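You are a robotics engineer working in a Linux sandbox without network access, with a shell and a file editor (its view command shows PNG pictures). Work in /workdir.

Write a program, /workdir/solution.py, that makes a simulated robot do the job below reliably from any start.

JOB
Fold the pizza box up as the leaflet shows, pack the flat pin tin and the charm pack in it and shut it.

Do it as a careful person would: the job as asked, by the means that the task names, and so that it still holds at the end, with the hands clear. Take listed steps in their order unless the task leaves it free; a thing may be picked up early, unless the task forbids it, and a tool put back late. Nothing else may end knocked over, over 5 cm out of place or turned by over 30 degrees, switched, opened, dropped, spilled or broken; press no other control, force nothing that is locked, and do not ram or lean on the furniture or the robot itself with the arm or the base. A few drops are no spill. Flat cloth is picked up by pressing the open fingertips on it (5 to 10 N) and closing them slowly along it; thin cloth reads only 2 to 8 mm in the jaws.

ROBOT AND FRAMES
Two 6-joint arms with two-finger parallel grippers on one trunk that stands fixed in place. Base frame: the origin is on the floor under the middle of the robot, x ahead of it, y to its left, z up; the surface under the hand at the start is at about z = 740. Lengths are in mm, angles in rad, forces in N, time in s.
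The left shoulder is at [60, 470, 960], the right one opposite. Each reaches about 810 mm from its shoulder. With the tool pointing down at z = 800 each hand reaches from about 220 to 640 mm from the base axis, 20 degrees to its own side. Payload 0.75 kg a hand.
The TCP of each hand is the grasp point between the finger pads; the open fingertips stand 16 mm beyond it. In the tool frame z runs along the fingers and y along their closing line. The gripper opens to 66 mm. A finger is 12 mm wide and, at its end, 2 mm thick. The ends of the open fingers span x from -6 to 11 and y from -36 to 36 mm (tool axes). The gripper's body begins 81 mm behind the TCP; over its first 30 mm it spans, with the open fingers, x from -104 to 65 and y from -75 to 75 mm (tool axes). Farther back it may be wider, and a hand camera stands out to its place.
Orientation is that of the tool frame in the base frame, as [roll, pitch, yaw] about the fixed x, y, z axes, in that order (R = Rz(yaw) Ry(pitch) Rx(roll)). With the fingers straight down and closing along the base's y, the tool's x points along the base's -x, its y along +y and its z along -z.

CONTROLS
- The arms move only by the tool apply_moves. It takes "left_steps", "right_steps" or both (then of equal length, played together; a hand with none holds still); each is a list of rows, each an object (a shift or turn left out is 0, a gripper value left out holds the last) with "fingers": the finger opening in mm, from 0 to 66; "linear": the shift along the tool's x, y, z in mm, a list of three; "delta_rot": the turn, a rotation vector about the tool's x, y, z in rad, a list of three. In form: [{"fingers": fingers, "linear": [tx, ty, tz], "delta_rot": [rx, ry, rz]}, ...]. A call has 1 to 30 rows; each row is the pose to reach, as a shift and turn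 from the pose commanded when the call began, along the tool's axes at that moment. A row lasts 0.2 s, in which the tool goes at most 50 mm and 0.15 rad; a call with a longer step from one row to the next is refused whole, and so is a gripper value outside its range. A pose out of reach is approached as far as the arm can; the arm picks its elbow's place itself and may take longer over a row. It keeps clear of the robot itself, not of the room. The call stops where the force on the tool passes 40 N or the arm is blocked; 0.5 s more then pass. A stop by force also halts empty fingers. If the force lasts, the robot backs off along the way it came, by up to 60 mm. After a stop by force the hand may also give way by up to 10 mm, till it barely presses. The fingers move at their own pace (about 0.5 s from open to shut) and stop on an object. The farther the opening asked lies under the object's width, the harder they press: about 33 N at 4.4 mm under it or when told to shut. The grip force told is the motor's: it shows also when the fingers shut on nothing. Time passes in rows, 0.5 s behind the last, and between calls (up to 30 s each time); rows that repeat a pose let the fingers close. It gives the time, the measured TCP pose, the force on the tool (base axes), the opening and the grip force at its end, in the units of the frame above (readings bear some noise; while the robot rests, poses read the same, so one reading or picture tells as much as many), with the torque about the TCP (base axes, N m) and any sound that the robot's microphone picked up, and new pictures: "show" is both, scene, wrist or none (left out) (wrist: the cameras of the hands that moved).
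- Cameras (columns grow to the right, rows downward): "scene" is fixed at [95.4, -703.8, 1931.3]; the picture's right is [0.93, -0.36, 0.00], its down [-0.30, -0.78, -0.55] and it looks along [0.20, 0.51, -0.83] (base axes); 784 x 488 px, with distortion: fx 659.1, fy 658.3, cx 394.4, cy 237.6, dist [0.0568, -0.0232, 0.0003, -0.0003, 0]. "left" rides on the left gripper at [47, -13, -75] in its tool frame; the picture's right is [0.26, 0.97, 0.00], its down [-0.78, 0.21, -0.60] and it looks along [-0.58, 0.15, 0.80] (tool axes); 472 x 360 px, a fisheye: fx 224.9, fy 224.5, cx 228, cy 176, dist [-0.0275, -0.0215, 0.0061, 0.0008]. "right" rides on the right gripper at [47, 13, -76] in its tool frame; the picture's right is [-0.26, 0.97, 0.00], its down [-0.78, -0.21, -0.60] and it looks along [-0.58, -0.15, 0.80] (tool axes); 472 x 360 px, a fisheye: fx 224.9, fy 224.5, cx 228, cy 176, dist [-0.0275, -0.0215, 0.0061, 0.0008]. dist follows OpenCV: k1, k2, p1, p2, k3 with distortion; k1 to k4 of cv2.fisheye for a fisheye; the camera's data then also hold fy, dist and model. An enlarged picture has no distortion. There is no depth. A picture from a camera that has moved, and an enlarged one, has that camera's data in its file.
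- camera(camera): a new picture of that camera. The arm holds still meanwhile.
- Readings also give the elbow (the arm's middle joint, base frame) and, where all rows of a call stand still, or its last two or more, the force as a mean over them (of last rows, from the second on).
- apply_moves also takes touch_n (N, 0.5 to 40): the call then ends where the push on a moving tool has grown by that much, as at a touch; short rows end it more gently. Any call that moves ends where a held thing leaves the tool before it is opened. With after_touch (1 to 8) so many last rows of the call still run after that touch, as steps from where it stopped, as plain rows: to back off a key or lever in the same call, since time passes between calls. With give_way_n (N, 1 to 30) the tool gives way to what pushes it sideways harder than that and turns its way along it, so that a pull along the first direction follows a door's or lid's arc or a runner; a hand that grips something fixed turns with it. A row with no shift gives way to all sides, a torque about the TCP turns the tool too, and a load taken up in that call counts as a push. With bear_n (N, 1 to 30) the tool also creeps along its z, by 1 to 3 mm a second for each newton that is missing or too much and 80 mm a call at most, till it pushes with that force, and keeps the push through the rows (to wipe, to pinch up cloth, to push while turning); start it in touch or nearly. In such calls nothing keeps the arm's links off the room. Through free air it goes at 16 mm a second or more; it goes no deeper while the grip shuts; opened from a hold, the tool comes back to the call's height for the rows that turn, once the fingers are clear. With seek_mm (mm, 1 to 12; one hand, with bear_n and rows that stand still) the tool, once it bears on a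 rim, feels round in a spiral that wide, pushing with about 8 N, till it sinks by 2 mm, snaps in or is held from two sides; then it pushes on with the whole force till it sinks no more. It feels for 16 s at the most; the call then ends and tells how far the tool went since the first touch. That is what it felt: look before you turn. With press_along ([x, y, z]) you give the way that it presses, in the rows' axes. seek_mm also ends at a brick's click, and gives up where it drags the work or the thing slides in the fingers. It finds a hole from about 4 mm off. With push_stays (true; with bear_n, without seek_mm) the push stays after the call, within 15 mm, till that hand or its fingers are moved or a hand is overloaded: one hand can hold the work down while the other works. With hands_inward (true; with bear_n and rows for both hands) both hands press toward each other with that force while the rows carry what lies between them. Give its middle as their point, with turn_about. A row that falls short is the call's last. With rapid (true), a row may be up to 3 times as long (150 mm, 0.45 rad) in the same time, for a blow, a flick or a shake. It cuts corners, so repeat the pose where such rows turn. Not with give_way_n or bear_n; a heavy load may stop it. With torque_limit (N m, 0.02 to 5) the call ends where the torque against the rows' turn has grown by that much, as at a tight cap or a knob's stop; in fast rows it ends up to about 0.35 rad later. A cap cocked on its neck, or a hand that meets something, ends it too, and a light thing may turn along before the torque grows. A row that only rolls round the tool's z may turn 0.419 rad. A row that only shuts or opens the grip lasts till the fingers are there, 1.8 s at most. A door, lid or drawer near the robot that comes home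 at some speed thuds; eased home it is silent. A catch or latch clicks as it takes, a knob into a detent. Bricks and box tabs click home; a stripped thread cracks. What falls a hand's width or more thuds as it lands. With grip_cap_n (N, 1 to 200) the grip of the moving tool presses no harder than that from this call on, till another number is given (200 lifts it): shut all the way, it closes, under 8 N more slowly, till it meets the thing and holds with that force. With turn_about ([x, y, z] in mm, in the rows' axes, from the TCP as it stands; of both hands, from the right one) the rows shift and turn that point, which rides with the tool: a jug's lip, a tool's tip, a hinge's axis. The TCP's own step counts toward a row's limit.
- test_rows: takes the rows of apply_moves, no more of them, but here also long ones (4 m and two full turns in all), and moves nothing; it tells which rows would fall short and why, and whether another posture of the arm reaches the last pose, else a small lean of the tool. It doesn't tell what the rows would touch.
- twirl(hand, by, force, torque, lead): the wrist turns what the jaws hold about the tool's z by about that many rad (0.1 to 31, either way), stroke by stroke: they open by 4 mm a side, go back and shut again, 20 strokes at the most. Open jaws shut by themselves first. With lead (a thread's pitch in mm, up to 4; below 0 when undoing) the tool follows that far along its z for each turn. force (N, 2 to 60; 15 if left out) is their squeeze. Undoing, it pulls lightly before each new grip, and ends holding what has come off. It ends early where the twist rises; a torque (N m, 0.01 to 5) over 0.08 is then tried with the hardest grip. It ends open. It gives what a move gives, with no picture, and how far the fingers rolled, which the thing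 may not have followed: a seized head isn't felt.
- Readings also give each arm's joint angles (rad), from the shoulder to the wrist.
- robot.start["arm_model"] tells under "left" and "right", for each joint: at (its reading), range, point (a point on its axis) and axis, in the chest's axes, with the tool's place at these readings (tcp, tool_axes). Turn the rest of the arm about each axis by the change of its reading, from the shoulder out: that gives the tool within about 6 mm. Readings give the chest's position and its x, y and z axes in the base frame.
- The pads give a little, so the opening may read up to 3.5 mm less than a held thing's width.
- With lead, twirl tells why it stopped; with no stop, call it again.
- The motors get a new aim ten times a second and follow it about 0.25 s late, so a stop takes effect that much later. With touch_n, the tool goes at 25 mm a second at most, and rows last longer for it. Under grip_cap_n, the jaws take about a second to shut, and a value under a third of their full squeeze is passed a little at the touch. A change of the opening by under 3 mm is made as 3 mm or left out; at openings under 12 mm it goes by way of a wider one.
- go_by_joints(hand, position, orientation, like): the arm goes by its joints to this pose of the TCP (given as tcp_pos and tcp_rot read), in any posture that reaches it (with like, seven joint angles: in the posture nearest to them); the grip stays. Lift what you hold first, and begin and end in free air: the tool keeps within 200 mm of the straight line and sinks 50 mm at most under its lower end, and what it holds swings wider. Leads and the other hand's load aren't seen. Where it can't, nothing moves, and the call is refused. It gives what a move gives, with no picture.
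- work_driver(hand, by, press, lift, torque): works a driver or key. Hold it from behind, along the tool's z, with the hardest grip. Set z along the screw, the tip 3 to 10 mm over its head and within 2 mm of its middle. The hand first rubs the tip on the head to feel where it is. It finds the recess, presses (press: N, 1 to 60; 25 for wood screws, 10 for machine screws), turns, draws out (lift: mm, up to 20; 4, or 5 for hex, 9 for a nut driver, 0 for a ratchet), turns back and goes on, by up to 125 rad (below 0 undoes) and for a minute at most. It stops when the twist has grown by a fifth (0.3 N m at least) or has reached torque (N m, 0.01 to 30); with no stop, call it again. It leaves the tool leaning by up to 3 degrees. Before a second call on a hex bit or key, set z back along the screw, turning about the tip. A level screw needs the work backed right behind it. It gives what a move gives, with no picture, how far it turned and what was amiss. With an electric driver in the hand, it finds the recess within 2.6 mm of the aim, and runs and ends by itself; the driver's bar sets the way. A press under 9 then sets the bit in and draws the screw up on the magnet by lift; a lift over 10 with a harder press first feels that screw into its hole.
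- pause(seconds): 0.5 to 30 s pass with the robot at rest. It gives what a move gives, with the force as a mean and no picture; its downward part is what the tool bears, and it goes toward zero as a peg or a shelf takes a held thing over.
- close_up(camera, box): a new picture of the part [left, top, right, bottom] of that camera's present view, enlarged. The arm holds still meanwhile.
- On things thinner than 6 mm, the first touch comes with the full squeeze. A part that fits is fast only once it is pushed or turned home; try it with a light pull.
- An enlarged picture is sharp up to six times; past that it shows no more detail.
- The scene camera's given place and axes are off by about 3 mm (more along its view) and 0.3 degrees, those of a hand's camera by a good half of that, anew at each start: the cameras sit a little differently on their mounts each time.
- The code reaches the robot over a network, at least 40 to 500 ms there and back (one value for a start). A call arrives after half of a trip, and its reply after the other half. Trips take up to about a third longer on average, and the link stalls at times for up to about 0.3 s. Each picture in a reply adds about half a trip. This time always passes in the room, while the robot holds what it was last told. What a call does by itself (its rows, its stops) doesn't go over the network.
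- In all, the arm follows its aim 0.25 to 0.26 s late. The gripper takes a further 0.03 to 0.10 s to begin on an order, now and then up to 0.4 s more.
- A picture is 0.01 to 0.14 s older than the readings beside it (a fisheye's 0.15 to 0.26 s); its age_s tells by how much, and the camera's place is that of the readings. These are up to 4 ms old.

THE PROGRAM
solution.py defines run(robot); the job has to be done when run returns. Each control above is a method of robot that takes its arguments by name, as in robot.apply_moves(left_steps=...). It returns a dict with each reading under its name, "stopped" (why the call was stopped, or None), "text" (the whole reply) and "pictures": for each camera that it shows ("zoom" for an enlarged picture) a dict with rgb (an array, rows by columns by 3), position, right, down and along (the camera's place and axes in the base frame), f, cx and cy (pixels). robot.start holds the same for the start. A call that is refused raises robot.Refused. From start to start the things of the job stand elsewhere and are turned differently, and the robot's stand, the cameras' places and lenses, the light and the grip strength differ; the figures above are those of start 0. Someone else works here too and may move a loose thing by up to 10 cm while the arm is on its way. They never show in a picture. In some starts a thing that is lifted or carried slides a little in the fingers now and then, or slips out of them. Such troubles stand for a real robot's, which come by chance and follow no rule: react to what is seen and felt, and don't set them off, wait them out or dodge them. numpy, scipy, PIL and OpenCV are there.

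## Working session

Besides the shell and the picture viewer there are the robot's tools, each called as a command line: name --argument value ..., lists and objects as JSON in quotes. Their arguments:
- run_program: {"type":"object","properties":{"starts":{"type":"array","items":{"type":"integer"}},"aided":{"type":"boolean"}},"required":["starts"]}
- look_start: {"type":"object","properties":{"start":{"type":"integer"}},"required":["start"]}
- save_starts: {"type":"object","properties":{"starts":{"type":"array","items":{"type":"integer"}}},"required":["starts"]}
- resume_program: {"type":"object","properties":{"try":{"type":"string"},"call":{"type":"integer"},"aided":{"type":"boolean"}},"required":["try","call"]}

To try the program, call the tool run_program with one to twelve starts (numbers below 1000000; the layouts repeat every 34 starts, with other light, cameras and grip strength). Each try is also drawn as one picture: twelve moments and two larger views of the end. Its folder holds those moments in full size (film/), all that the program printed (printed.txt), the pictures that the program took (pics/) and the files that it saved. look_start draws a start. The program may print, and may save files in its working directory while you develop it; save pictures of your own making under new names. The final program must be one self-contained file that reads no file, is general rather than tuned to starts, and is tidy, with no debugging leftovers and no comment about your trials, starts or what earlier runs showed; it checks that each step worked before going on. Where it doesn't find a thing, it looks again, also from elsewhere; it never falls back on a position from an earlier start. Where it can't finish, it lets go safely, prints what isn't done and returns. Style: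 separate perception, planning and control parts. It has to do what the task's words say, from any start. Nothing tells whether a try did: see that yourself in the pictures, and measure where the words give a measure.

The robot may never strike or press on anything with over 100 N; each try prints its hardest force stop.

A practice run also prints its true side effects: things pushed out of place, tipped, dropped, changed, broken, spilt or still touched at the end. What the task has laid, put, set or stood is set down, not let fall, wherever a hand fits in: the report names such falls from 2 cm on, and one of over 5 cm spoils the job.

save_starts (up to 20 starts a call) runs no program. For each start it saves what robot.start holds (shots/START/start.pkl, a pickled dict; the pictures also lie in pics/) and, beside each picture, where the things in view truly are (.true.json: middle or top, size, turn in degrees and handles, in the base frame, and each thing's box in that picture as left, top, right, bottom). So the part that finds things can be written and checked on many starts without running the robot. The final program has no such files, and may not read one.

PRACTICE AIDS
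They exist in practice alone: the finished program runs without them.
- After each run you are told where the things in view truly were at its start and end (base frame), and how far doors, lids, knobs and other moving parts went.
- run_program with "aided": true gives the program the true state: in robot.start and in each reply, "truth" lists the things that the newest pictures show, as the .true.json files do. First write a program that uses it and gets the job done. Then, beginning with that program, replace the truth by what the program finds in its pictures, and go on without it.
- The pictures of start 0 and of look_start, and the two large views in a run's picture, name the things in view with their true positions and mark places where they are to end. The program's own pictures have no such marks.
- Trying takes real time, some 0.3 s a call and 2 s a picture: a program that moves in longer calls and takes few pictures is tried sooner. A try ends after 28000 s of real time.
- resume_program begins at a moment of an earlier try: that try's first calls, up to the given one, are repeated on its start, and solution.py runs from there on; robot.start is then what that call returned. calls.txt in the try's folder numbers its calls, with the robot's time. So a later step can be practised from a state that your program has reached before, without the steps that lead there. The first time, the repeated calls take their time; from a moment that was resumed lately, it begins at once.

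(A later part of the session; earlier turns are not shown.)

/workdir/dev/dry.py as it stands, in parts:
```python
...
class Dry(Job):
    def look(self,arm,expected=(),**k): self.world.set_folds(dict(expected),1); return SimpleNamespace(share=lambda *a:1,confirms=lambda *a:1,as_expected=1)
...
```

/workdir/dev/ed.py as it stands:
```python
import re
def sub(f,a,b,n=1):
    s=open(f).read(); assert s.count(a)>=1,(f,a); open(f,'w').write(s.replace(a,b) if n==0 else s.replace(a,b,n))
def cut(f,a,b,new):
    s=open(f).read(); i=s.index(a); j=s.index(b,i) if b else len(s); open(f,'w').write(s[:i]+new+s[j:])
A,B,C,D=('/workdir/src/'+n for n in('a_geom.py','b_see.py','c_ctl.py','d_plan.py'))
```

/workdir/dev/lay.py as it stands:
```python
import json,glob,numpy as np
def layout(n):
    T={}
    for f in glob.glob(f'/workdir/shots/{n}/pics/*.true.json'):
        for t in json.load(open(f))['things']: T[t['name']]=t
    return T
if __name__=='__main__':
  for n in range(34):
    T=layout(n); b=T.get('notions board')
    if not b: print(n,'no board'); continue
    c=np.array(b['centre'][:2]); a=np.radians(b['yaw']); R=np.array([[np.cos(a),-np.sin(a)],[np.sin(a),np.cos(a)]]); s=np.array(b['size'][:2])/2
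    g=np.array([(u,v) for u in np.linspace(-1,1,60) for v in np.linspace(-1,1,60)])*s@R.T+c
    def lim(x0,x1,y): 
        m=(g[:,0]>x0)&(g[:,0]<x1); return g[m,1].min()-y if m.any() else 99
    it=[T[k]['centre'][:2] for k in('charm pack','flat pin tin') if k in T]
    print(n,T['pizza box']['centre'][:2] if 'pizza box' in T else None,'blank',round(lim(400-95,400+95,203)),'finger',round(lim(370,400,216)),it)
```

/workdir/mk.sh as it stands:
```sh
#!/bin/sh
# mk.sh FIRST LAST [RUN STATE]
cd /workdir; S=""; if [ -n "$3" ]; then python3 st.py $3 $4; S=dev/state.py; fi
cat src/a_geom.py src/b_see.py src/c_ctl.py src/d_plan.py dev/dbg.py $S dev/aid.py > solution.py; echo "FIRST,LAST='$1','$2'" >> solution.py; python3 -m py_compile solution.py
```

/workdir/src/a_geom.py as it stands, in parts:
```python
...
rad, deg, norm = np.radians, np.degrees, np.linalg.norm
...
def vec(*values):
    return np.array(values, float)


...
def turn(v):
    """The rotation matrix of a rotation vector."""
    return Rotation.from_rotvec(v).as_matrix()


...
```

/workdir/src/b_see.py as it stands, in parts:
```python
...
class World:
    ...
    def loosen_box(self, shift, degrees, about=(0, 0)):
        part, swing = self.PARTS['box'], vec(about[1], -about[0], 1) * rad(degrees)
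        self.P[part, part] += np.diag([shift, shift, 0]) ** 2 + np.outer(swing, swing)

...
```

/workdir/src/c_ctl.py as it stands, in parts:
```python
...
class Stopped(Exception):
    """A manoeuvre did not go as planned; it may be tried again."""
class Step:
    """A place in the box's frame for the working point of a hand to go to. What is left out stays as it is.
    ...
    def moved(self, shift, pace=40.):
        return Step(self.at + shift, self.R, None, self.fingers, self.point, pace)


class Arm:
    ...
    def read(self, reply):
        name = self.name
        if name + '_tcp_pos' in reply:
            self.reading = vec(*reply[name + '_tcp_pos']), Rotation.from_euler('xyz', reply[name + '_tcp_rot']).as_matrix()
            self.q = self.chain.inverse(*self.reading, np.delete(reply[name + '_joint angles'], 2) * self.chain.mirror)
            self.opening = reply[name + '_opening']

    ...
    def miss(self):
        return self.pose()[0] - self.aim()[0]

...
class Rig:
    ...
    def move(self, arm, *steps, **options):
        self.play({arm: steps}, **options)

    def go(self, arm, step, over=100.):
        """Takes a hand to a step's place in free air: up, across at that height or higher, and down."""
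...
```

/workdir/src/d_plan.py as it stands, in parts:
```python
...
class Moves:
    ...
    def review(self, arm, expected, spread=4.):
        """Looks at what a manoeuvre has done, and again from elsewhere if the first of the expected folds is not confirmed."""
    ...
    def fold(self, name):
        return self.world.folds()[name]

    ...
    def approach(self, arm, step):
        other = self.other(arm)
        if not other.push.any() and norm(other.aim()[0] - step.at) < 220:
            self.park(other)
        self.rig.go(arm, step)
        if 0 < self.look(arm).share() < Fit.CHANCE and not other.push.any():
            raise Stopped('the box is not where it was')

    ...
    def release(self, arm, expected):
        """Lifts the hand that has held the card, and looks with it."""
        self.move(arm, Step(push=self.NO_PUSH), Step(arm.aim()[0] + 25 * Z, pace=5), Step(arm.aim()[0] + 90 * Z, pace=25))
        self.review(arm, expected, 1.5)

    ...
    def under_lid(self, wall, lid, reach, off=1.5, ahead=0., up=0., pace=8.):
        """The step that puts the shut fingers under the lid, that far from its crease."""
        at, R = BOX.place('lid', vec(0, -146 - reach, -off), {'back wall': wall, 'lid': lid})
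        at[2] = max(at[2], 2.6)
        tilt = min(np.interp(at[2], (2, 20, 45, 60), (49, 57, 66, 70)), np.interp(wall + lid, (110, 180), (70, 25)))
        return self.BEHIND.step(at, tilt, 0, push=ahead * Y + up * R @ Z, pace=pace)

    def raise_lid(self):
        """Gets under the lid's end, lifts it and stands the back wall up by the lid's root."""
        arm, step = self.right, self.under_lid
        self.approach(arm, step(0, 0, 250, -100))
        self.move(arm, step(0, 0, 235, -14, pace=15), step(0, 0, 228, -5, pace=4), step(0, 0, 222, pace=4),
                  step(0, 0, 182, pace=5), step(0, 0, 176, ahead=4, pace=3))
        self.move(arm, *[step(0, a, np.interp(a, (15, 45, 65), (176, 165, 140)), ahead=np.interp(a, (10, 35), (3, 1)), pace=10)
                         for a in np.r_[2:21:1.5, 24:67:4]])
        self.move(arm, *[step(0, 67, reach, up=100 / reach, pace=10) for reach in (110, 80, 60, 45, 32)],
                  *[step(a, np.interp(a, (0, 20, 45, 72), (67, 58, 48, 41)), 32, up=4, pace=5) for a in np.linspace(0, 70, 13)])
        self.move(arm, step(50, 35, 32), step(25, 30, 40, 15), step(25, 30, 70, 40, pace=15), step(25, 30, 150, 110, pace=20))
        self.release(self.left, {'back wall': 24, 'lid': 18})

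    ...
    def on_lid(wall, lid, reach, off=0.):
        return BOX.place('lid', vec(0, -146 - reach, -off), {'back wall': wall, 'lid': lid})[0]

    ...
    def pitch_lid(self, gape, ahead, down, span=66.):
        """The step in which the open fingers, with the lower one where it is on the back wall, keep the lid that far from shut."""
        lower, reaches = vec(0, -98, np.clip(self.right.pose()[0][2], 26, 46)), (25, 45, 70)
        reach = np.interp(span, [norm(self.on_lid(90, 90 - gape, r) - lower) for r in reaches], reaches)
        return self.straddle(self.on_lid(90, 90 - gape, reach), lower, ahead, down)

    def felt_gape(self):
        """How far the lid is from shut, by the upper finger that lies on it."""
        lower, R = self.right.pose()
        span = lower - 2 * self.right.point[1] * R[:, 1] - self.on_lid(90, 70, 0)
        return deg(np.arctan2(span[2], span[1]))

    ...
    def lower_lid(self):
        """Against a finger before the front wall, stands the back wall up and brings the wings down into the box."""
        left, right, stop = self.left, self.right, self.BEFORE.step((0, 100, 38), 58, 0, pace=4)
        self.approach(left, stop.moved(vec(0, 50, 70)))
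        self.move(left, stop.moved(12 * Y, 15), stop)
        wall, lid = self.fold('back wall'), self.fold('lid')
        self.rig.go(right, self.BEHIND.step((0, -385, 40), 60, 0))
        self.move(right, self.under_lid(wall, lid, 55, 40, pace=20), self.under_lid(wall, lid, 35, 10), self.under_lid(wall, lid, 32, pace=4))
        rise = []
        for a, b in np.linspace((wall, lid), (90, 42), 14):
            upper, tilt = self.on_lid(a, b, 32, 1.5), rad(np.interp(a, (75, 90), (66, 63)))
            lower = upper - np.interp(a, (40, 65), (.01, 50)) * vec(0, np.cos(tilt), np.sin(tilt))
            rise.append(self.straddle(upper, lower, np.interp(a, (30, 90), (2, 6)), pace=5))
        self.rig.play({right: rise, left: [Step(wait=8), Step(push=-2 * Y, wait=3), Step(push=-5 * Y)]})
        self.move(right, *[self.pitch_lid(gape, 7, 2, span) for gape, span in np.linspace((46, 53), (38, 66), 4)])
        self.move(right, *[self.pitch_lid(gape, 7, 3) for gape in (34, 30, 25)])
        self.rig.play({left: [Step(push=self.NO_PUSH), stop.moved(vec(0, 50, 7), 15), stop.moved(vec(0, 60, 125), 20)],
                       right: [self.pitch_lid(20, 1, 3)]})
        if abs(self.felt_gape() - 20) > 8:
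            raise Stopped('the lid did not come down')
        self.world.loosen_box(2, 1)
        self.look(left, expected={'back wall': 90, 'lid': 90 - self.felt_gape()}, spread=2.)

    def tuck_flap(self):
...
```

```bash
cd /workdir && cat src/b_see.py
```

```text
# ======================================================================== perception

class View:
    """A picture with its lens, its log brightness and a mask that leaves out the dark arms."""

    def __init__(self, picture):
        self.data = picture
        self.rgb = np.array(picture['rgb'], np.uint8, order='C')
        self.position = np.array(picture['position'], float)
        self.axes = np.c_[picture['right'], picture['down'], picture['along']].astype(float)
        rgb = self.rgb.astype(np.float32)
        self.light = np.log(rgb + 10) @ np.float32([.25, .35, .4])
        dark = (cv2.GaussianBlur(rgb[..., 0], (0, 0), 1) < 50).astype(np.uint8)
        dark = cv2.morphologyEx(dark, cv2.MORPH_OPEN, np.ones((5, 5), np.uint8))
        self.clear = (1 - cv2.dilate(dark, np.ones((9, 9), np.uint8))).astype(np.float32)

    def pixels(self, d):
        """Where points that are given in the camera's axes show in the picture."""
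        c, (x, y, z) = self.data, np.moveaxis(d, -1, 0)
        k = c.get('dist')
        if c.get('model') == 'fisheye':
            r = np.maximum(np.hypot(x, y), 1e-9)
            a = np.arctan2(r, z)
            s = a * np.polyval([k[3], k[2], k[1], k[0], 1], np.minimum(a * a, 2.5)) / r
            u, v = x * s, y * s
        else:
            u, v = x / np.maximum(z, 1), y / np.maximum(z, 1)
            if c.get('model') == 'radial':
                r2 = np.minimum(u * u + v * v, 1)
                s = np.polyval([k[4], k[1], k[0], 1], r2)
                u, v = (u * s + 2 * k[2] * u * v + k[3] * (r2 + 2 * u * u),
                        v * s + 2 * k[3] * u * v + k[2] * (r2 + 2 * v * v))
        return np.stack([c['cx'] + c['f'] * u, c['cy'] + c.get('fy', c['f']) * v], -1)

    def project(self, points, pose=None):
        position, axes = pose or (self.position, self.axes)
        return self.pixels((points - position) @ axes)

    def hide(self, corners, pose):
        """Leaves out a convex body."""
        edges = np.linspace(corners[:, None], corners[None], 6).reshape(-1, 3)
        outline = cv2.convexHull(np.int32(self.project(edges, pose)))
        for image in (self.clear, self.rgb):
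            cv2.fillConvexPoly(image, outline, 0)
            cv2.polylines(image, [outline], True, 0, 9)


def sample(image, uv):
    uv = np.asarray(uv, np.float32)
    return cv2.remap(image, uv[..., 0], uv[..., 1], cv2.INTER_LINEAR, borderValue=0)


def peaks(score, offsets):
    """The place and height of the highest point in each row of scores; no height where it lies at an end."""
    k = score[:, 1:-1].argmax(1) + 1
    before, top, after = (score[np.arange(len(score)), k + i] for i in (-1, 0, 1))
    shift = np.clip((after - before) / (2 * np.maximum(2 * top - before - after, 1e-9)), -1, 1)
    return offsets[k] + shift * (offsets[1] - offsets[0]), top * (top >= before) * (top >= after)


class Marks:
    """Points along the box's rims, lines and corners. Each has two borders, a and b, and a direction.

    The borders of a rim are those of the cut edge; a line is a slot or an open crease; a corner is a folded crease,
    with its inside and outside. Some marks are there only while a crease is open (-1) or folded (1).
    """
    RIM, LINE, CORNER = range(3)
    RIMS = [
        ('side*', [(141, 92), (141, -92)]),
        ('front ear*', [(97, 153.7), (129.3, 153.7), (139, 133.6), (139, 96)]),
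        ('back ear*', [(139, -96), (139, -130.7), (128, -149.8), (104, -149.8)]),
        ('inner wall', [(0, 200.1), (31, 200.1)]), ('inner wall', [(35, 202.7), (65, 202.7)]),
        ('inner wall', [(69, 200.1), (86.3, 200.1), (88.3, 157)]),
        ('wing*', [(100, -156.8), (108.5, -164.2), (119, -180.7), (128, -198.8), (128, -307), (89, -321.9)]),
        ('flap', [(81, -331), (70.4, -369.2), (0, -369.2)]),
        ('front wall', [(93.4, 143), (93.4, 100)], 'side*', 1), ('back wall', [(92, -100), (92, -143)], 'side*', 1),
    ]
    LINES = [
        ('base', [(91.5, 88), (91.5, -90)], 'side*', -1, 4), ('base', [(0, -96.5), (88, -96.5)], 'back wall', -1, 4),
        ('base', [(0, 97), (28, 97)], 'front wall', -1, 4), ('base', [(34, 90.3), (67.5, 90.3)], 'inner wall', -1, 4.3),
        ('back wall', [(0, -146), (85, -146)], 'lid', -1, 4), ('lid', [(87.3, -156), (87.3, -320)], 'wing*', -1, 4),
        ('lid', [(0, -328.7), (78, -328.7)], 'flap', -1, 4),
        ('side*', [(98, 94), (137, 94)], 'side*', -1, 4), ('side*', [(98, -94), (137, -94)], 'side*', -1, 4),
        ('front wall', [(94.2, 100), (94.2, 143)], 'side*', -1, 1.6), ('back wall', [(93.5, -100), (93.5, -143)], 'side*', -1, 3),
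    ]
    CORNERS = [
        ('side*', [(91.5, 88), (91.5, -88)]), ('front ear*', [(97, 93.5), (137, 93.5)]), ('back ear*', [(137, -93.5), (97, -93.5)]),
        ('front wall', [(0, 96.5), (90, 96.5)]), ('wall top', [(0, 145.5), (86, 145.5)]), ('inner wall', [(0, 152.5), (86, 152.5)]),
        ('back wall', [(90, -96.5), (0, -96.5)]), ('lid', [(85, -146), (0, -146)]), ('wing*', [(87.3, -156), (87.3, -320)]),
        ('flap', [(78, -328.7), (0, -328.7)]),
    ]

    def __init__(self):
        rows = []
        for kind, entries in enumerate((self.RIMS, self.LINES, [(name, line, name, 1) for name, line in self.CORNERS])):
            rows += [row for entry in entries for s in (1, -1) for row in self.lay_out(s, kind, *entry)]
        self.flat, self.kind, self.panel, self.crease, self.state = (np.array(c) for c in zip(*rows))
        self.carried = np.array([[BOX.carries(name, panel) for name in BOX.parent] for panel in BOX.names])[self.panel]

    @staticmethod
    def lay_out(s, kind, panel, line, crease='base', state=0, width=0., step=5.):
        panel, crease = (BOX.names.index(name.replace('*', '+' if s > 0 else '-')) for name in (panel, crease))
        for p, q in zip(line, line[1:]):
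            p, q = vec(*p, BOX.THICK), vec(*q, BOX.THICK)
            along, count = unit(q - p), max(1, round(norm(q - p) / step))
            across = np.cross(Z, along)
            for m in np.linspace(p, q, 2 * count + 1)[1::2]:
                a, b = (m - across * width / 2, m + across * width / 2) if width else (m, m - Z * BOX.THICK)
                yield np.array([a, b, along, across, Z]) * (s, 1, 1), kind, panel, crease, state

    @staticmethod
    def in_sight(points, eye, poses):
        """Which points no panel hides from the eye."""
        free, points = np.ones(len(points), bool), points + (eye - points) / norm(eye - points, axis=1)[:, None]
        for name, (R, t) in poses.items():
            e, p, corners = (eye - t) @ R, (points - t) @ R, BOX.outline[name]
            inward = (np.roll(corners, -1, 0) - corners)[:, ::-1] * (1, -1)
            for z in (.6, BOX.THICK - .6):
                share = (z - e[2]) / (p[:, 2] - e[2] + 1e-9)
                hit = e[:2] + share[:, None] * (p - e)[:, :2]
                inside = (hit @ inward.T > (corners * inward).sum(1) + .5 * norm(inward, axis=1)).all(1)
                free &= ~(inside & (share > 0) & (share < 1))
        return free

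    def seen_from(self, eye, folds):
        """The marks that are in sight at these folds, in the box's frame, and how they move with each fold."""
        poses = BOX.poses(folds)
        R, t = (np.array([poses[n][i] for n in BOX.names]) for i in (0, 1))
        a, b, along, across, up = np.einsum('nij,nkj->kni', R[self.panel], self.flat)
        a, b, fold = a + t[self.panel], b + t[self.panel], rad([folds.get(n, 0.) for n in BOX.names])[self.crease]
        middle, half, corner = (a + b) / 2, fold[:, None] / 2, (self.kind == self.CORNER)[:, None]
        inward = (up * np.cos(half) + across * np.sin(half)) * BOX.THICK / 2
        a, b = np.where(corner, middle + inward / np.cos(half), a), np.where(corner, middle - inward, b)
        there = self.state * (fold - rad(30)) >= 0
        free = self.in_sight(np.r_[a, b], eye, poses).reshape(2, -1) & there
        lying = (up[:, 2] > .99) & (a[:, 2] < 8) & ~corner[:, 0]
        a, b, keep = np.where(free[0][:, None], a, b), np.where((free[1] | lying)[:, None], b, a), free.any(0)
        pivots, axes = (np.einsum('nij,nj->ni', R[1:], v) for v in (list(BOX.pivot.values()), np.cross(list(BOX.out.values()), Z)))
        motion = np.cross(axes, a[keep, None] - pivots - t[1:]) * self.carried[keep, :, None] * rad(1)
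        return SimpleNamespace(motion=motion, **{k: v[keep] for k, v in dict(
            a=a, b=b, along=along, across=across, lying=lying, kind=self.kind, panel=self.panel).items()})


MARKS = Marks()


class Overhead:
    """A picture redrawn as seen from straight above, true for what lies at one height."""

    def __init__(self, view, pose, height, low, high, step):
        self.origin, self.step = vec(*low, height), step
        x, y = np.mgrid[low[0]:high[0]:step, low[1]:high[1]:step]
        uv = view.project(np.dstack([x, y, np.full(x.shape, height)]), pose)
        self.rgb, self.light, self.clear = (sample(image, uv) for image in (view.rgb, view.light, view.clear))

    def seek(self, image, mask, points, normals, degrees, signed):
        """The score, place and turn at which the points best lie on edges of an image, which rises (if signed) along the normals."""
        power, slope = 1 if signed else 2, np.dstack(np.gradient(cv2.GaussianBlur(image, (0, 0), .8))) @ (1, 1j)
        edges = np.tanh(np.abs(slope) / .015) * np.exp(1j * power * np.angle(slope)) * cv2.erode(np.float32(mask), np.ones((5, 5)))
        edges, radius, found = np.float32([edges.real, edges.imag]), int(norm(points, axis=1).max() / self.step) + 5, []
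        for yaw in rad(degrees):
            i, j = np.rint(radius + (points @ rot_z(yaw).T)[:, :2] / self.step).astype(int).T
            shape, angle = np.zeros((2, 2 * radius + 1, 2 * radius + 1)), power * (np.arctan2(normals[:, 1], normals[:, 0]) + yaw)
            shape[:, i, j] = np.cos(angle), np.sin(angle)
            score = sum(cv2.filter2D(e, -1, cv2.GaussianBlur(s, (0, 0), .75 * power), borderType=cv2.BORDER_CONSTANT)
                        for e, s in zip(edges, shape))
            k = np.unravel_index(score.argmax(), score.shape)
            found.append((score[k] / len(points), self.origin + vec(*k, 0) * self.step, yaw))
        return max(found, key=lambda f: f[0])


def find_box(view, pose, folds, near):
    """The x, y and turn of the box, which lies within an arm's reach of a place; None if it is not seen."""
    eye, top = pose[0] - near, Overhead(view, pose, TABLE, (150, -600), (750, 500), 2.)
    marks = MARKS.seen_from(eye, folds)
    points, ahead = (eye + (p - eye) * eye[2] / (eye[2] - p[:, 2:]) for p in (marks.a, marks.a + marks.along))
    score, place, yaw = top.seek(top.light, top.clear, points, np.cross(Z, ahead - points), range(-45, 46, 3), False)
    return vec(place[0], place[1], yaw) if score > .2 and norm(place - near) < 260 else None


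def find_things(view, pose):
    """The middle of the top and the axes of each thing that a picture shows, found by the borders of its coloured stripes."""
    top, found = Overhead(view, pose, TABLE + 22, (200, -200), (720, 540), 1.5), {}
    colours, shown = np.log(top.rgb + np.float32(10)), top.rgb.max(2) > 40
    # Only edges near cool colours count: the table, the board and the card are warm.
    cool = np.clip(cv2.blur(colours[..., 2] - colours[..., 0], (3, 3)) / .15 + 1, 0, 1) * cv2.erode(np.uint8(shown), np.ones((5, 5)))
    cool = cv2.dilate(cool, np.ones((11, 11))) * shown
    for thing in THINGS:
        corners = np.array([[(-1, a, 0), (1, a, 0), (1, b, 0), (-1, b, 0)] for a, b in thing.stripes]) * (thing.length / 2, 1, 1)
        points, normals = np.array([(point, np.cross(Z, q - p)) for c in corners for p, q in zip(c, np.roll(c, -1, 0))
                                    for point in np.linspace(p, q, int(norm(q - p) / 2.5))[1:-1]]).swapaxes(0, 1)
        score, place, yaw = top.seek(colours @ thing.colour, cool, points, normals, range(0, 180, 4), True)
        find_things.debug = getattr(find_things, 'debug', [])[-1:] + [(score, place, yaw)]
        found[thing] = score, place, rot_z(yaw)
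    return {thing: (place, axes) for thing, (score, place, axes) in found.items()
            if score > .64 and all(score >= s for s, p, _ in found.values() if norm(p - place) < 40)}


class Fit:
    """Finds the place of a camera in the box's frame, and the box's folds, from the box's marks in its picture.

    A change is a shift of the camera, a turn about it and a change of each fold.
    """
    GOOD, CHANCE = .52, .38

    def __init__(self, view, pose, folds, covariance):
        self.view, self.start, self.prior = view, (pose, folds), np.linalg.inv(covariance)
        self.change, self.information = np.zeros(len(covariance)), np.zeros_like(covariance)
        self.hits, self.panels = np.zeros(0, bool), np.zeros(0, int)

    def measure(self, span):
        """For each mark: how well it fits at each offset across its line, its offset for each change, and its panel."""
        view, ((eye, axes), folds) = self.view, self.start
        pose = eye + self.change[:3], turn(self.change[3:6]) @ axes
        m = MARKS.seen_from(pose[0], {name: folds[name] + d for name, d in zip(BOX.parent, self.change[6:])})
        uv = view.project(m.a, pose)
        tangent = view.project(m.a + m.along, pose) - uv
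        scale = norm(tangent, axis=1) + 1e-9
        normal = tangent[:, ::-1] * (1, -1) / scale[:, None]

        def offset(points):
            return ((view.project(points, pose) - uv) * normal).sum(1)
        normal *= np.where(offset(m.a + m.across) < 0, -1, 1)[:, None]
        offsets = np.arange(-span - 8, span + 8.1, .5)
        light, clear = 0, (((m.a - pose[0]) @ pose[1][:, 2] > 20) & (scale > .25))[:, None]
        for k in range(-2, 3):
            grid = (uv + tangent * k)[:, None] + normal[:, None] * offsets[:, None]
            light, clear = light + sample(view.light, grid) / 5, clear * sample(view.clear, grid)
        slope = 2 * gaussian_filter1d(light, 1.6, axis=1, order=1)
        slope = np.float32(np.tanh((slope - gaussian_filter1d(slope, 8, axis=1)) / np.where(m.lying, .04, .08)[:, None]) * clear)
        rows, columns = np.mgrid[:len(uv), 16:len(offsets) - 16]

        def slope_at(shift):
            return sample(slope, np.dstack([columns + 2 * shift[:, None], rows]))
        width = offset(m.b)
        dark = np.where((m.kind == MARKS.RIM) & (width <= 0), 0, np.clip(width, 2, 8))
        first, second = (slope_at((np.maximum(width, 0) + k * dark) / 2) for k in (-1, 1))
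        score = np.where((m.lying | (m.kind == MARKS.LINE))[:, None], np.where(dark[:, None] > 0, .7 * (second - first), first),
                         (np.abs(slope_at(0 * width)) + np.abs(slope_at(width))) / 2) * np.minimum(scale, 1)[:, None]
        gradient = np.stack([offset(m.a + e * .1) * 10 for e in (X, Y, Z)], 1)
        jacobian = np.c_[-gradient, np.cross(gradient, m.a - pose[0]), np.einsum('nki,ni->nk', m.motion, gradient)]
        seen = clear[:, len(offsets) // 2] > .5 if span < 5 else np.abs(score).max(1) > 0
        self.debug = uv[seen], normal[seen], width[seen]
        return offsets[16:-16], score[seen], jacobian[seen], m.panel[seen]

    def search(self, span, rng):
        """Draws changes, keeps the best and draws again round them."""
        offsets, score, J, _ = self.measure(span)
        if len(J) < 20:
            return
        score, rows = np.maximum(score, 0) ** 1.5, np.arange(len(J))
        basis = np.linalg.cholesky(np.linalg.inv(self.prior / 2.5 + J.T @ J / len(J) * 12 / span ** 2))
        basis = basis @ np.linalg.svd(J @ basis, full_matrices=False)[2][:8].T
        mean, spread, J = np.zeros(8), np.eye(8), J @ basis
        for i in range(10):
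            draws = mean + rng.standard_normal((600 if i else 5000, 8)) @ np.linalg.cholesky(spread).T
            draws[0] = mean
            soft = gaussian_filter1d(score, np.clip(np.sqrt(((J @ spread) * J).sum(1).mean()) / 2, .5, 4), axis=1)
            soft[:, [0, -1]] = 0
            where = np.clip(np.rint((draws @ J.T + span) * 2), 0, len(offsets) - 1).astype(int)
            changes = self.change + draws @ basis.T
            best = draws[np.argsort(.4 * ((changes @ self.prior) * changes).sum(1) - soft[rows, where].sum(1))[:25]]
            mean = best.mean(0) if i else best[0]
            spread = .8 * (best - mean).T @ (best - mean) / len(best) + .2 * spread
        self.change = self.change + basis @ mean

    def refine(self):
        offsets, score, J, self.panels = self.measure(3)
        miss, height = peaks(score, offsets)
        weight = .25 * height * (height > .08) / (1 + (miss / .8) ** 2)
        self.information, self.hits = J.T @ (J * weight[:, None]), (height > .08) & (np.abs(miss) < 1)
        self.change = self.change + np.linalg.solve(self.information + self.prior, J.T @ (weight * miss) - self.prior @ self.change)

    def run(self, rng, scatter):
        self.change = scatter * rng.multivariate_normal(self.change, np.linalg.inv(self.prior))
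        J = self.measure(3)[2]
        if len(J) > 40:
            span = int(np.clip(4 * np.sqrt((np.linalg.solve(self.prior, J.T) * J.T).sum(0).mean()), 12, 40))
            while span > 3:
                self.search(span, rng)
                span //= 3
            for _ in range(6):
                self.refine()
        return self

    def share(self, crease='base'):
        """The share of all marks, or of those that a crease moves, that lie on edges; none if too few are in sight to tell."""
        hits = self.hits[np.array([BOX.carries(crease, panel) for panel in BOX.names])[self.panels]]
        return max(hits.mean(), .01) if len(hits) > 10 and len(self.hits) > 60 else 0.

    def confirms(self, *creases):
        return all(self.share(crease) > self.GOOD for crease in ('base', *creases))

    def merit(self):
        return (self.hits - .45).sum()


class World:
    """A Kalman filter for the box's place and for how each hand truly stands against its readings.

    An arm's numbers: six joint offsets, three for bending under weight, a shift and a tilt of its foot, and a shift
    and a turn of its camera on the mount. The box's numbers: x, y and its turn about z.
    """
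    ARM_SPREAD = np.r_[rad([1, .6, .6, 2.7, 2.3, 3.8, .5, 1.5, 3]), 7, 5, 5, rad([.3, .3]), 1.6, 1.6, 1.7, rad([.17] * 3)]
    PICTURE_SPREAD = np.r_[.4, .4, .4, rad([.1, .1, .1])]
    MOUNTS = {'right': (vec(48, 12.5, -75.8), np.array([[-.256, .9667, 0], [-.7757, -.2054, -.5967], [-.5768, -.1528, .8025]]).T),
              'left': (vec(48, -12.5, -75.8), np.array([[.256, .9667, 0], [-.7757, .2054, -.5967], [-.5768, .1528, .8025]]).T)}
    # Cuts through a finger: its ends along the tool's x, its thickness and the cut's place along z.
    FINGER = [(2, 9, 2.5, 16), (-11, 20, 23, -34), (-12, 21, 32, -39), (-14, 22, 34, -50), (-18, 24, 32, -72)]
    PARTS = {'left': slice(0, 20), 'right': slice(20, 40), 'box': slice(40, 43), 'folds': slice(43, None)}

    def __init__(self):
        self.chains = {name: Chain(name) for name in self.MOUNTS}
        self.P = np.diag(np.r_[self.ARM_SPREAD, self.ARM_SPREAD, 100, 100, 1, [.01] * len(BOX.parent)] ** 2)
        self.x, self.fast, self.rng = np.zeros(len(self.P)), set(), np.random.default_rng(0)
        for name, chain in self.chains.items():
            self.x[self.PARTS[name].start + 6] = rad(.4)
            for y in (0, chain.shoulder[1] / 2):
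                q = chain.inverse(vec(400, y, 800), frame(-Z, Y))
                H = self.slopes(lambda x: self.tool(name, q, x))[:3]
                self.update(H, np.eye(3) / 7 ** 2, chain.forward(q)[0] - self.tool(name, q)[0])

    def state(self):
        return self.x.copy(), self.P.copy()

    def restore(self, state):
        self.x, self.P = (a.copy() for a in state)

    def update(self, H, information, miss):
        gain = self.P @ H.T @ np.linalg.solve(information @ H @ self.P @ H.T + np.eye(len(H)), information)
        self.x = self.x + gain @ miss
        self.P = self.P - gain @ H @ self.P
        self.P = (self.P + self.P.T) / 2

    def slopes(self, pose_of):
        """How a pose shifts and turns with each number of the filter."""
        p, R = pose_of(self.x)
        moved = [pose_of(self.x + e) for e in np.eye(len(self.x)) * 1e-5]
        return np.array([np.r_[a - p, rotvec(A @ R.T)] for a, A in moved]).T / 1e-5

    def joint_errors(self, name, q, e):
        levers = self.chains[name].weight_levers(q)
        return e[:6] + vec(0, e[6], e[7], 0, e[8], 0) * levers

    def tool(self, name, q, x=None):
        """The true pose of a tool at these joint readings."""
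        e, chain = (self.x if x is None else x)[self.PARTS[name]], self.chains[name]
        p, R = chain.forward(q + self.joint_errors(name, q, e))[:2]
        tilt = turn(np.r_[e[12:14], 0])
        return chain.shoulder + e[9:12] + tilt @ (p - chain.shoulder), tilt @ R

    def readings(self, name, p, R, near=None):
        """The joint readings at which a tool truly has this pose."""
        e, chain = self.x[self.PARTS[name]], self.chains[name]
        tilt = turn(np.r_[e[12:14], 0])
        q = chain.inverse(chain.shoulder + (p - chain.shoulder - e[9:12]) @ tilt, tilt.T @ R, near)
        return q - self.joint_errors(name, q, e)

    def box(self, x=None):
        e = (self.x if x is None else x)[self.PARTS['box']]
        return vec(e[0], e[1], TABLE), rot_z(e[2])

    def camera(self, name, q, x=None):
        """The true pose of a hand's camera."""
        e, (p, R) = (self.x if x is None else x)[self.PARTS[name]], self.tool(name, q, x)
        place, axes = self.MOUNTS[name]
        return p + R @ (place + e[14:17]), R @ turn(e[17:20]) @ axes

    def into_box(self, p, R, x=None):
        o, B = self.box(x)
        return (p - o) @ B, B.T @ R

    def camera_in_box(self, name, q, x=None):
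        return self.into_box(*self.camera(name, q, x), x)

    def set_box(self, place, spread):
        part = self.PARTS['box']
        self.x[part], self.P[part], self.P[:, part] = place, 0, 0
        self.loosen_box(*spread)

    def loosen_box(self, shift, degrees, about=(0, 0)):
        part, swing = self.PARTS['box'], vec(about[1], -about[0], 1) * rad(degrees)
        self.P[part, part] += np.diag([shift, shift, 0]) ** 2 + np.outer(swing, swing)

    def folds(self):
        return dict(zip(BOX.parent, self.x[self.PARTS['folds']]))

    def set_folds(self, folds, spread):
        for name, fold in folds.items():
            i = self.PARTS['folds'].start + list(BOX.parent).index(name)
            self.x[i], self.P[i], self.P[:, i] = fold, 0, 0
            self.P[i, i] = spread ** 2

    def fasten(self, folds):
        self.set_folds(folds, .5)
        self.fast |= set(folds)

    def loosen_folds(self, degrees):
        part = self.PARTS['folds']
        self.P[part, part] += np.diag([degrees * (1 if abs(fold) > 3 else .2) * (name not in self.fast)
                                       for name, fold in self.folds().items()]) ** 2

    def feel(self, name, q, point, height):
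        """Learns from a point of the tool that rests at a known height."""
        def place(x=None):
            p, R = self.tool(name, q, x)
            return p + R @ point, R
        miss = height - place()[0][2:]
        if abs(miss[0]) < 4:
            self.update(self.slopes(place)[2:3], np.eye(1) / .25 ** 2, miss)

    def see_fingers(self, name, view, opening):
        """Finds the camera's shift on its mount from the outlines of the open fingers."""
        far = 1 if name == 'left' else -1
        lines = [(s, a, b) for s in (1, -1) for a, b in (((2.5, 0, 15.6), (7.5, 0, 15.6)), ((10.5, 4.25, 11), (14.9, 12.7, -10)))]
        lines.append((far, (-.9, 0, 10), (-9.5, 0, -30)))
        points = np.array([np.linspace(a, b, 8) * (1, s, 1) + Y * s * opening / 2 for s, a, b in lines])
        along = np.repeat([unit(p[-1] - p[0]) for p in points], 8, 0)
        points, (place, axes), shift = points.reshape(-1, 3), self.MOUNTS[name], np.zeros(3)
        grey = view.rgb.astype(np.float32).mean(2)
        for span, tolerance in ((9, 4), (7, 1.5), (4, .5), (2.5, .5)):
            uv = view.project(points, (place + shift, axes))
            normal = (view.project(points + along * .1, (place + shift, axes)) - uv)[:, ::-1] * (1, -1)
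            normal /= norm(normal, axis=1)[:, None]
            offsets = np.arange(-span, span + .1, .25)
            profile = sample(grey, uv[:, None] + normal[:, None] * offsets[:, None])
            miss, height = peaks(np.abs(gaussian_filter1d(profile, 3, axis=1, order=1)), offsets)
            J = np.stack([((view.project(points, (place + shift + e * .1, axes)) - uv) * normal).sum(1) * 10
                          for e in (X, Y, Z)], 1)
            weight = (height > 2) / (1 + (miss / tolerance) ** 2)
            shift += np.linalg.solve(J.T @ (J * weight[:, None]) + np.eye(3) * .1, J.T @ (weight * miss) - shift * .1)
        if weight.mean() > .6:
            H = np.eye(len(self.x))[self.PARTS[name]][14:17]
            self.update(H, np.eye(3) / .5 ** 2, shift - H @ self.x)
        return weight.mean() > .6

    def hide_fingers(self, name, view, opening):
        for s in (1, -1):
            for part in (self.FINGER[:2], self.FINGER[1:]):
                corners = [(x, s * (y + opening / 2), z) for *ends, thick, z in part for x in ends for y in (0, thick)]
                view.hide(np.array(corners), self.MOUNTS[name])

    def see_box(self, name, q, view, scatter=0.):
        """Fits the box to a hand's picture and, if it fits, learns from it. Gives the fit."""
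        H = np.r_[self.slopes(lambda x: self.camera_in_box(name, q, x)), np.eye(len(self.x))[self.PARTS['folds']]]
        noise = np.diag(np.r_[self.PICTURE_SPREAD, [.2] * len(BOX.parent)] ** 2)
        fit = Fit(view, self.camera_in_box(name, q), self.folds(), H @ self.P @ H.T + noise).run(self.rng, scatter)
        if fit.confirms():
            own = fit.information + np.eye(len(H)) * 1e-6
            self.update(H, np.linalg.inv(np.linalg.inv(own) + noise), np.linalg.solve(own, (own + fit.prior) @ fit.change))
        return fit

    def follow_box(self, name, q, view, expected=(), spread=4., doubted=()):
        """Fits the box with the expected folds. Where marks are missing, tries whether it has slid or a doubted crease stands otherwise."""
        before = self.state()

        def attempt(slid, folds=None):
            self.restore(before)
            self.loosen_box(slid, slid / 3)
            self.loosen_folds(5 if folds else 0)
            self.set_folds(folds or dict(expected), 7 if folds else spread)
            fit = self.see_box(name, q, view, .6 * (slid > 0))
            return SimpleNamespace(slid=slid, folds=folds or {}, fit=fit, after=self.state(),
                                   merit=fit.merit() - slid / 400 * len(fit.hits) - 6 * bool(folds))
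        best = plain = attempt(0)
        for slid, enough in ((5, .64), (5, .58), (12, .55), (12, .52), (12, .5)):
            if 0 < best.fit.share() < enough:
                best = max(best, attempt(slid), key=lambda a: a.merit)
        for crease in (name for name in doubted if name not in self.fast):
            if 0 < best.fit.share(crease) < Fit.GOOD:
                others = [attempt(best.slid, {**best.folds, **folds}) for folds in BOX.rests(crease)]
                best = max([best] + [a for a in others if a.fit.share(crease) > best.fit.share(crease) + .1], key=lambda a: a.merit)
        self.restore((best if best.fit.confirms() else plain).after)
        best.fit.as_expected = not best.folds
        return best.fit
```

```bash
cd /workdir && python3 - <<'E'
exec(open('dev/ed.py').read())
cut(D,"    def raise_lid(self):","    @staticmethod\n    def on_lid",'''    def lift_lid(self, wall, lid, share):
        """Lifts the lid by its end till the hand fits under it, and slides down to its root. The back wall takes a share of the turn."""
        start, steep = wall + lid, max(wall + lid, 67)

        def folds(slope):
            return vec(wall, lid) + vec(share, 1 - share) * (slope - start)
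        return ([self.under_lid(*folds(a), np.interp(a, (15, 45, 65), (176, 165, 140)), ahead=np.interp(a, (10, 35), (3, 1)), pace=10)
                 for a in np.r_[2:21:1.5, 24:67:4] if a > start]
                + [self.under_lid(*folds(steep), reach, up=100 / reach, pace=10) for reach in (110, 80, 60, 45, 32)]), folds(steep)

    def raise_lid(self):
        """Gets under the lid's end, lifts it and stands the back wall up by the lid's root."""
        arm, step = self.right, self.under_lid
        self.approach(arm, step(0, 0, 250, -100))
        self.move(arm, step(0, 0, 235, -14, pace=15), step(0, 0, 228, -5, pace=4), step(0, 0, 222, pace=4),
                  step(0, 0, 182, pace=5), step(0, 0, 176, ahead=4, pace=3))
        self.move(arm, *self.lift_lid(0, 0, 0)[0],
                  *[step(a, np.interp(a, (0, 20, 45, 72), (67, 58, 48, 41)), 32, up=4, pace=5) for a in np.linspace(0, 70, 13)])
        self.move(arm, step(50, 35, 32), step(25, 30, 40, 15), step(25, 30, 70, 40, pace=15), step(25, 30, 150, 110, pace=20))
        self.release(self.left, {'back wall': 24, 'lid': 18})

''')
cut(D,"        wall, lid = self.fold('back wall'), self.fold('lid')\n        self.rig.go(right, self.BEHIND","            upper, tilt = self.on_lid(a, b, 32, 1.5)",'''        wall, lid = self.fold('back wall'), self.fold('lid')
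        below, (lift, lifted), rise = self.under_lid(wall, lid, 165, 20, pace=15), self.lift_lid(wall, lid, .5), []
        self.rig.go(right, below.moved(-70 * Y))
        self.move(right, below, *lift)
        for a, b in np.linspace(lifted, (90, 42), 12):
''')
sub(D,"left: [Step(wait=8), Step(push=-2 * Y, wait=3), Step(push=-5 * Y)]","left: [Step(wait=4), Step(push=-2 * Y, wait=3), Step(push=-5 * Y)]")
sub(D,'''        self.world.loosen_box(2, 1)
        self.look(left, expected={'back wall': 90, 'lid': 90 - self.felt_gape()}, spread=2.)
''','''        self.review(left, {'back wall': 90, 'lid': 90 - self.felt_gape()}, 2.)
''')
sub(D,'''        self.move(right, *[self.pitch_lid(gape, 7, 2, span)''','''        if max(norm(left.miss()), norm(right.miss())) > 9:
            raise Stopped('the back wall did not stand up')
        self.move(right, *[self.pitch_lid(gape, 7, 2, span)''')
E
./mk.sh shut finish 095_start30 pack_things; python3 dev/dry.py
```

```text
095_start30 call 351
{'rows': 2416.0, ('sweep', 'right'): 0.73, ('stand_back', 'left'): 0.72, ('sweep', 'left'): 0.73}
```

resume_program --try "095_start30" --call 351 --aided true

```text
start 30: the program ran to its end; ended at 825 s after 40 calls; force stops 0; side effects: none; picture: runs/098_start30/film.png
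truly, at the start (base frame, mm): pizza box middle [390.0, 10.0, 741.0], turned 180.0 degrees; flat pin tin middle [351.0, 332.0, 756.0], turned -80.0 degrees; pizza box inside top [390.0, 8.0, 743.0], turned 180.0 degrees; charm pack middle [442.0, 355.0, 756.0], turned -71.0 degrees; notions board middle [397.0, 344.0, 744.0], turned -76.0 degrees; pizza box right side middle [274.0, 10.0, 741.0], turned to 0.0 degrees (shut 90.0, open 0.0); pizza box back wall middle [390.0, -112.0, 741.0], turned to -0.0 degrees (shut 90.0, open 0.0); pizza box right back ear middle [274.0, -111.0, 741.0], turned to 0.0 degrees (shut 90.0, open 0.0); pizza box left side middle [506.0, 10.0, 741.0], turned to 0.0 degrees (shut 90.0, open 0.0); pizza box front wall middle [390.0, 131.0, 741.0], turned to -0.0 degrees (shut 90.0, open 0.0); pizza box left back ear middle [506.0, -111.0, 741.0], turned to 0.0 degrees (shut 90.0, open 0.0); pizza box right front ear middle [274.0, 132.0, 741.0], turned to -0.0 degrees (shut 90.0, open 0.0); pizza box wall top middle [390.0, 159.0, 741.0], turned to -0.0 degrees (shut 90.0, open 0.0); pizza box inner wall middle [390.0, 186.0, 741.0], turned to 0.0 degrees (shut 90.0, open 0.0); pizza box lid middle [390.0, -228.0, 741.0], turned to 0.0 degrees (shut 90.0, open 0.0); pizza box right lid wing middle [284.0, -231.0, 741.0], turned to 0.0 degrees (shut 90.0, open 0.0)
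truly, at the end (base frame, mm): notions board middle [399.0, 341.0, 744.0], turned -75.0 degrees; pizza box wall top middle [407.0, 50.0, 791.0], turned to 89.4 degrees (shut 90.0, open 0.0); pizza box front wall middle [407.0, 53.0, 766.0], turned to 89.4 degrees (shut 90.0, open 0.0); pizza box inner wall middle [407.0, 46.0, 766.0], turned to 89.7 degrees (shut 90.0, open 0.0); pizza box lid flap middle [407.0, 41.0, 766.0], turned to 86.0 degrees (shut 90.0, open 0.0); pizza box lid middle [405.0, -51.0, 788.0], turned to 93.7 degrees (shut 90.0, open 0.0); pizza box right side middle [314.0, -42.0, 766.0], turned to 89.4 degrees (shut 90.0, open 0.0); pizza box right lid wing middle [319.0, -46.0, 769.0], turned to 91.1 degrees (shut 90.0, open 0.0); pizza box left side middle [497.0, -46.0, 766.0], turned to 89.4 degrees (shut 90.0, open 0.0); pizza box back wall middle [403.0, -141.0, 766.0], turned to 87.5 degrees (shut 90.0, open 0.0); pizza box leaflet middle [734.0, -46.0, 873.0], turned -101.0 degrees
truly, parts that move: pizza box right side turns from 90 (shut) to 0 (open) degrees: 0 at the start, -0.4 to 147 on the way, 89.4 at the end; pizza box back wall turns from 90 (shut) to 0 (open) degrees: -0 at the start, -0.4 to 90.5 on the way, 87.5 at the end; pizza box right back ear turns from 90 (shut) to 0 (open) degrees: 0 at the start, -23.6 to 162.8 on the way, 89.5 at the end; pizza box left side turns from 90 (shut) to 0 (open) degrees: 0 at the start, 0 to 147.5 on the way, 89.4 at the end; pizza box front wall turns from 90 (shut) to 0 (open) degrees: -0 at the start, -0 to 90.5 on the way, 89.4 at the end; pizza box left back ear turns from 90 (shut) to 0 (open) degrees: 0 at the start, -24.3 to 160.1 on the way, 89.4 at the end; pizza box right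 front ear turns from 90 (shut) to 0 (open) degrees: -0 at the start, -23.4 to 163.2 on the way, 89.6 at the end; pizza box wall top turns from 90 (shut) to 0 (open) degrees: -0 at the start, -0.1 to 98.2 on the way, 89.4 at the end
```

```bash
cd /workdir && cat runs/098*/log.txt | cut -c1-200 | grep -v 'tuck_flap \['
```

```text
===== shut
#352 l go [  0. 150. 108.] err [ 1.  -0.7  1. ] F [11. -8. -7.] o 0.3
  #354 S0 lower_lid l n316 q0.85 T [406. -47.] -1.8 E [-0.9  0.1 -0.1] side-=89(+1) side+=89(+0) front ear-=90(+0) front ear+=90(+0) back ear-=86(+1) back ear+=84(+3) front wall=89(+0) wall top=90(+0)
#355 l lower_lid [  0. 100.  38.] err [ 0.2  1.2 -1. ] F [-8.  7.  8.] o 0.3
#356 r go [   0. -362.   93.] err [ 1.1 -0.8 -0.4] F [-8.  4.  5.] o 0.0
#358 r lower_lid [   0. -151.   59.] err [2.2 0.6 1.2] F [-9. -5.  7.] o 0.0
#359 r lower_lid [   0. -100.   32.] err [3.3 1.4 4. ] F [-4. -7. -6.] o 50.2
#359 l lower_lid [  0. 100.  38.] err [ 0.4 -1.1 -0.7] F [-8.  8.  6.] o 0.0
#360 r lower_lid [  0. -98.  36.] err [ 0.2 -0.1 -1. ] F [-2. -5. -7.] o 65.6
#361 r lower_lid [  0. -98.  35.] err [ 0.8  0.7 -0.3] F [-1. -8. -5.] o 65.6
#362 l lower_lid [  0. 160. 163.] err [-0.  -1.3 -1.8] F [-2. -1. -8.] o 0.3
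#362 r lower_lid [  0. -98.  35.] err [2.3 1.5 1.8] F [-6. -5. -1.] o 65.5
  #364 S1 lower_lid l n192 q0.70 h0.61 T [408. -44.] -1.8 E [-1.9 -1.2 -0.1] back ear-=90(-3) back ear+=90(-3) back wall=90(-1) lid=68(+0)
#379 l go [  0. 110. 150.] err [-0.6 -0.3  1.2] F [-1.  2. -6.] o 66.0
  #381 S2 things [0.29, 0.25] []
  #383 S3 tuck_flap l n265 q0.83 h1.00 T [405. -43.] -1.2 E [-0.8 -0.1  0.1] back wall=88(+2) lid=94(-2) flap=86(+1)
== state shut at call 383 clock 799.7
===== finish
#384 l back_out [  3. 108. 150.] err [-0.7 -0.3  1.2] F [-2.  1. -8.] o 66.0
#385 l go [-20. 270. 150.] err [-0.7 -1.  -2.8] F [12. -7. -2.] o 66.0
#386 r back_out [  -1. -180.  160.] err [-1.7 -2.3 -0.8] F [10.  9. -2.] o 65.5
#387 r back_out [  -1. -385.  175.] err [-2.2  2.   0.2] F [12.  1. -2.] o 65.5
#388 r go [ -20. -395.  150.] err [-0.8  0.  -2.5] F [6. 1. 2.] o 65.5
  #391 S4 finish l n255 q0.75 T [405. -43.] -1.1 E [-0.5 -0.4  0.1] 
{'side-': 90, 'side+': 90, 'front ear-': 90, 'front ear+': 90, 'back ear-': 87, 'back ear+': 87, 'front wall': 89, 'wall top': 90, 'inner wall': 90, 'back wall': 90, 'lid': 92, 'wing-': 93, 'wing+': 9
== state finish at call 391 clock 824.4
```

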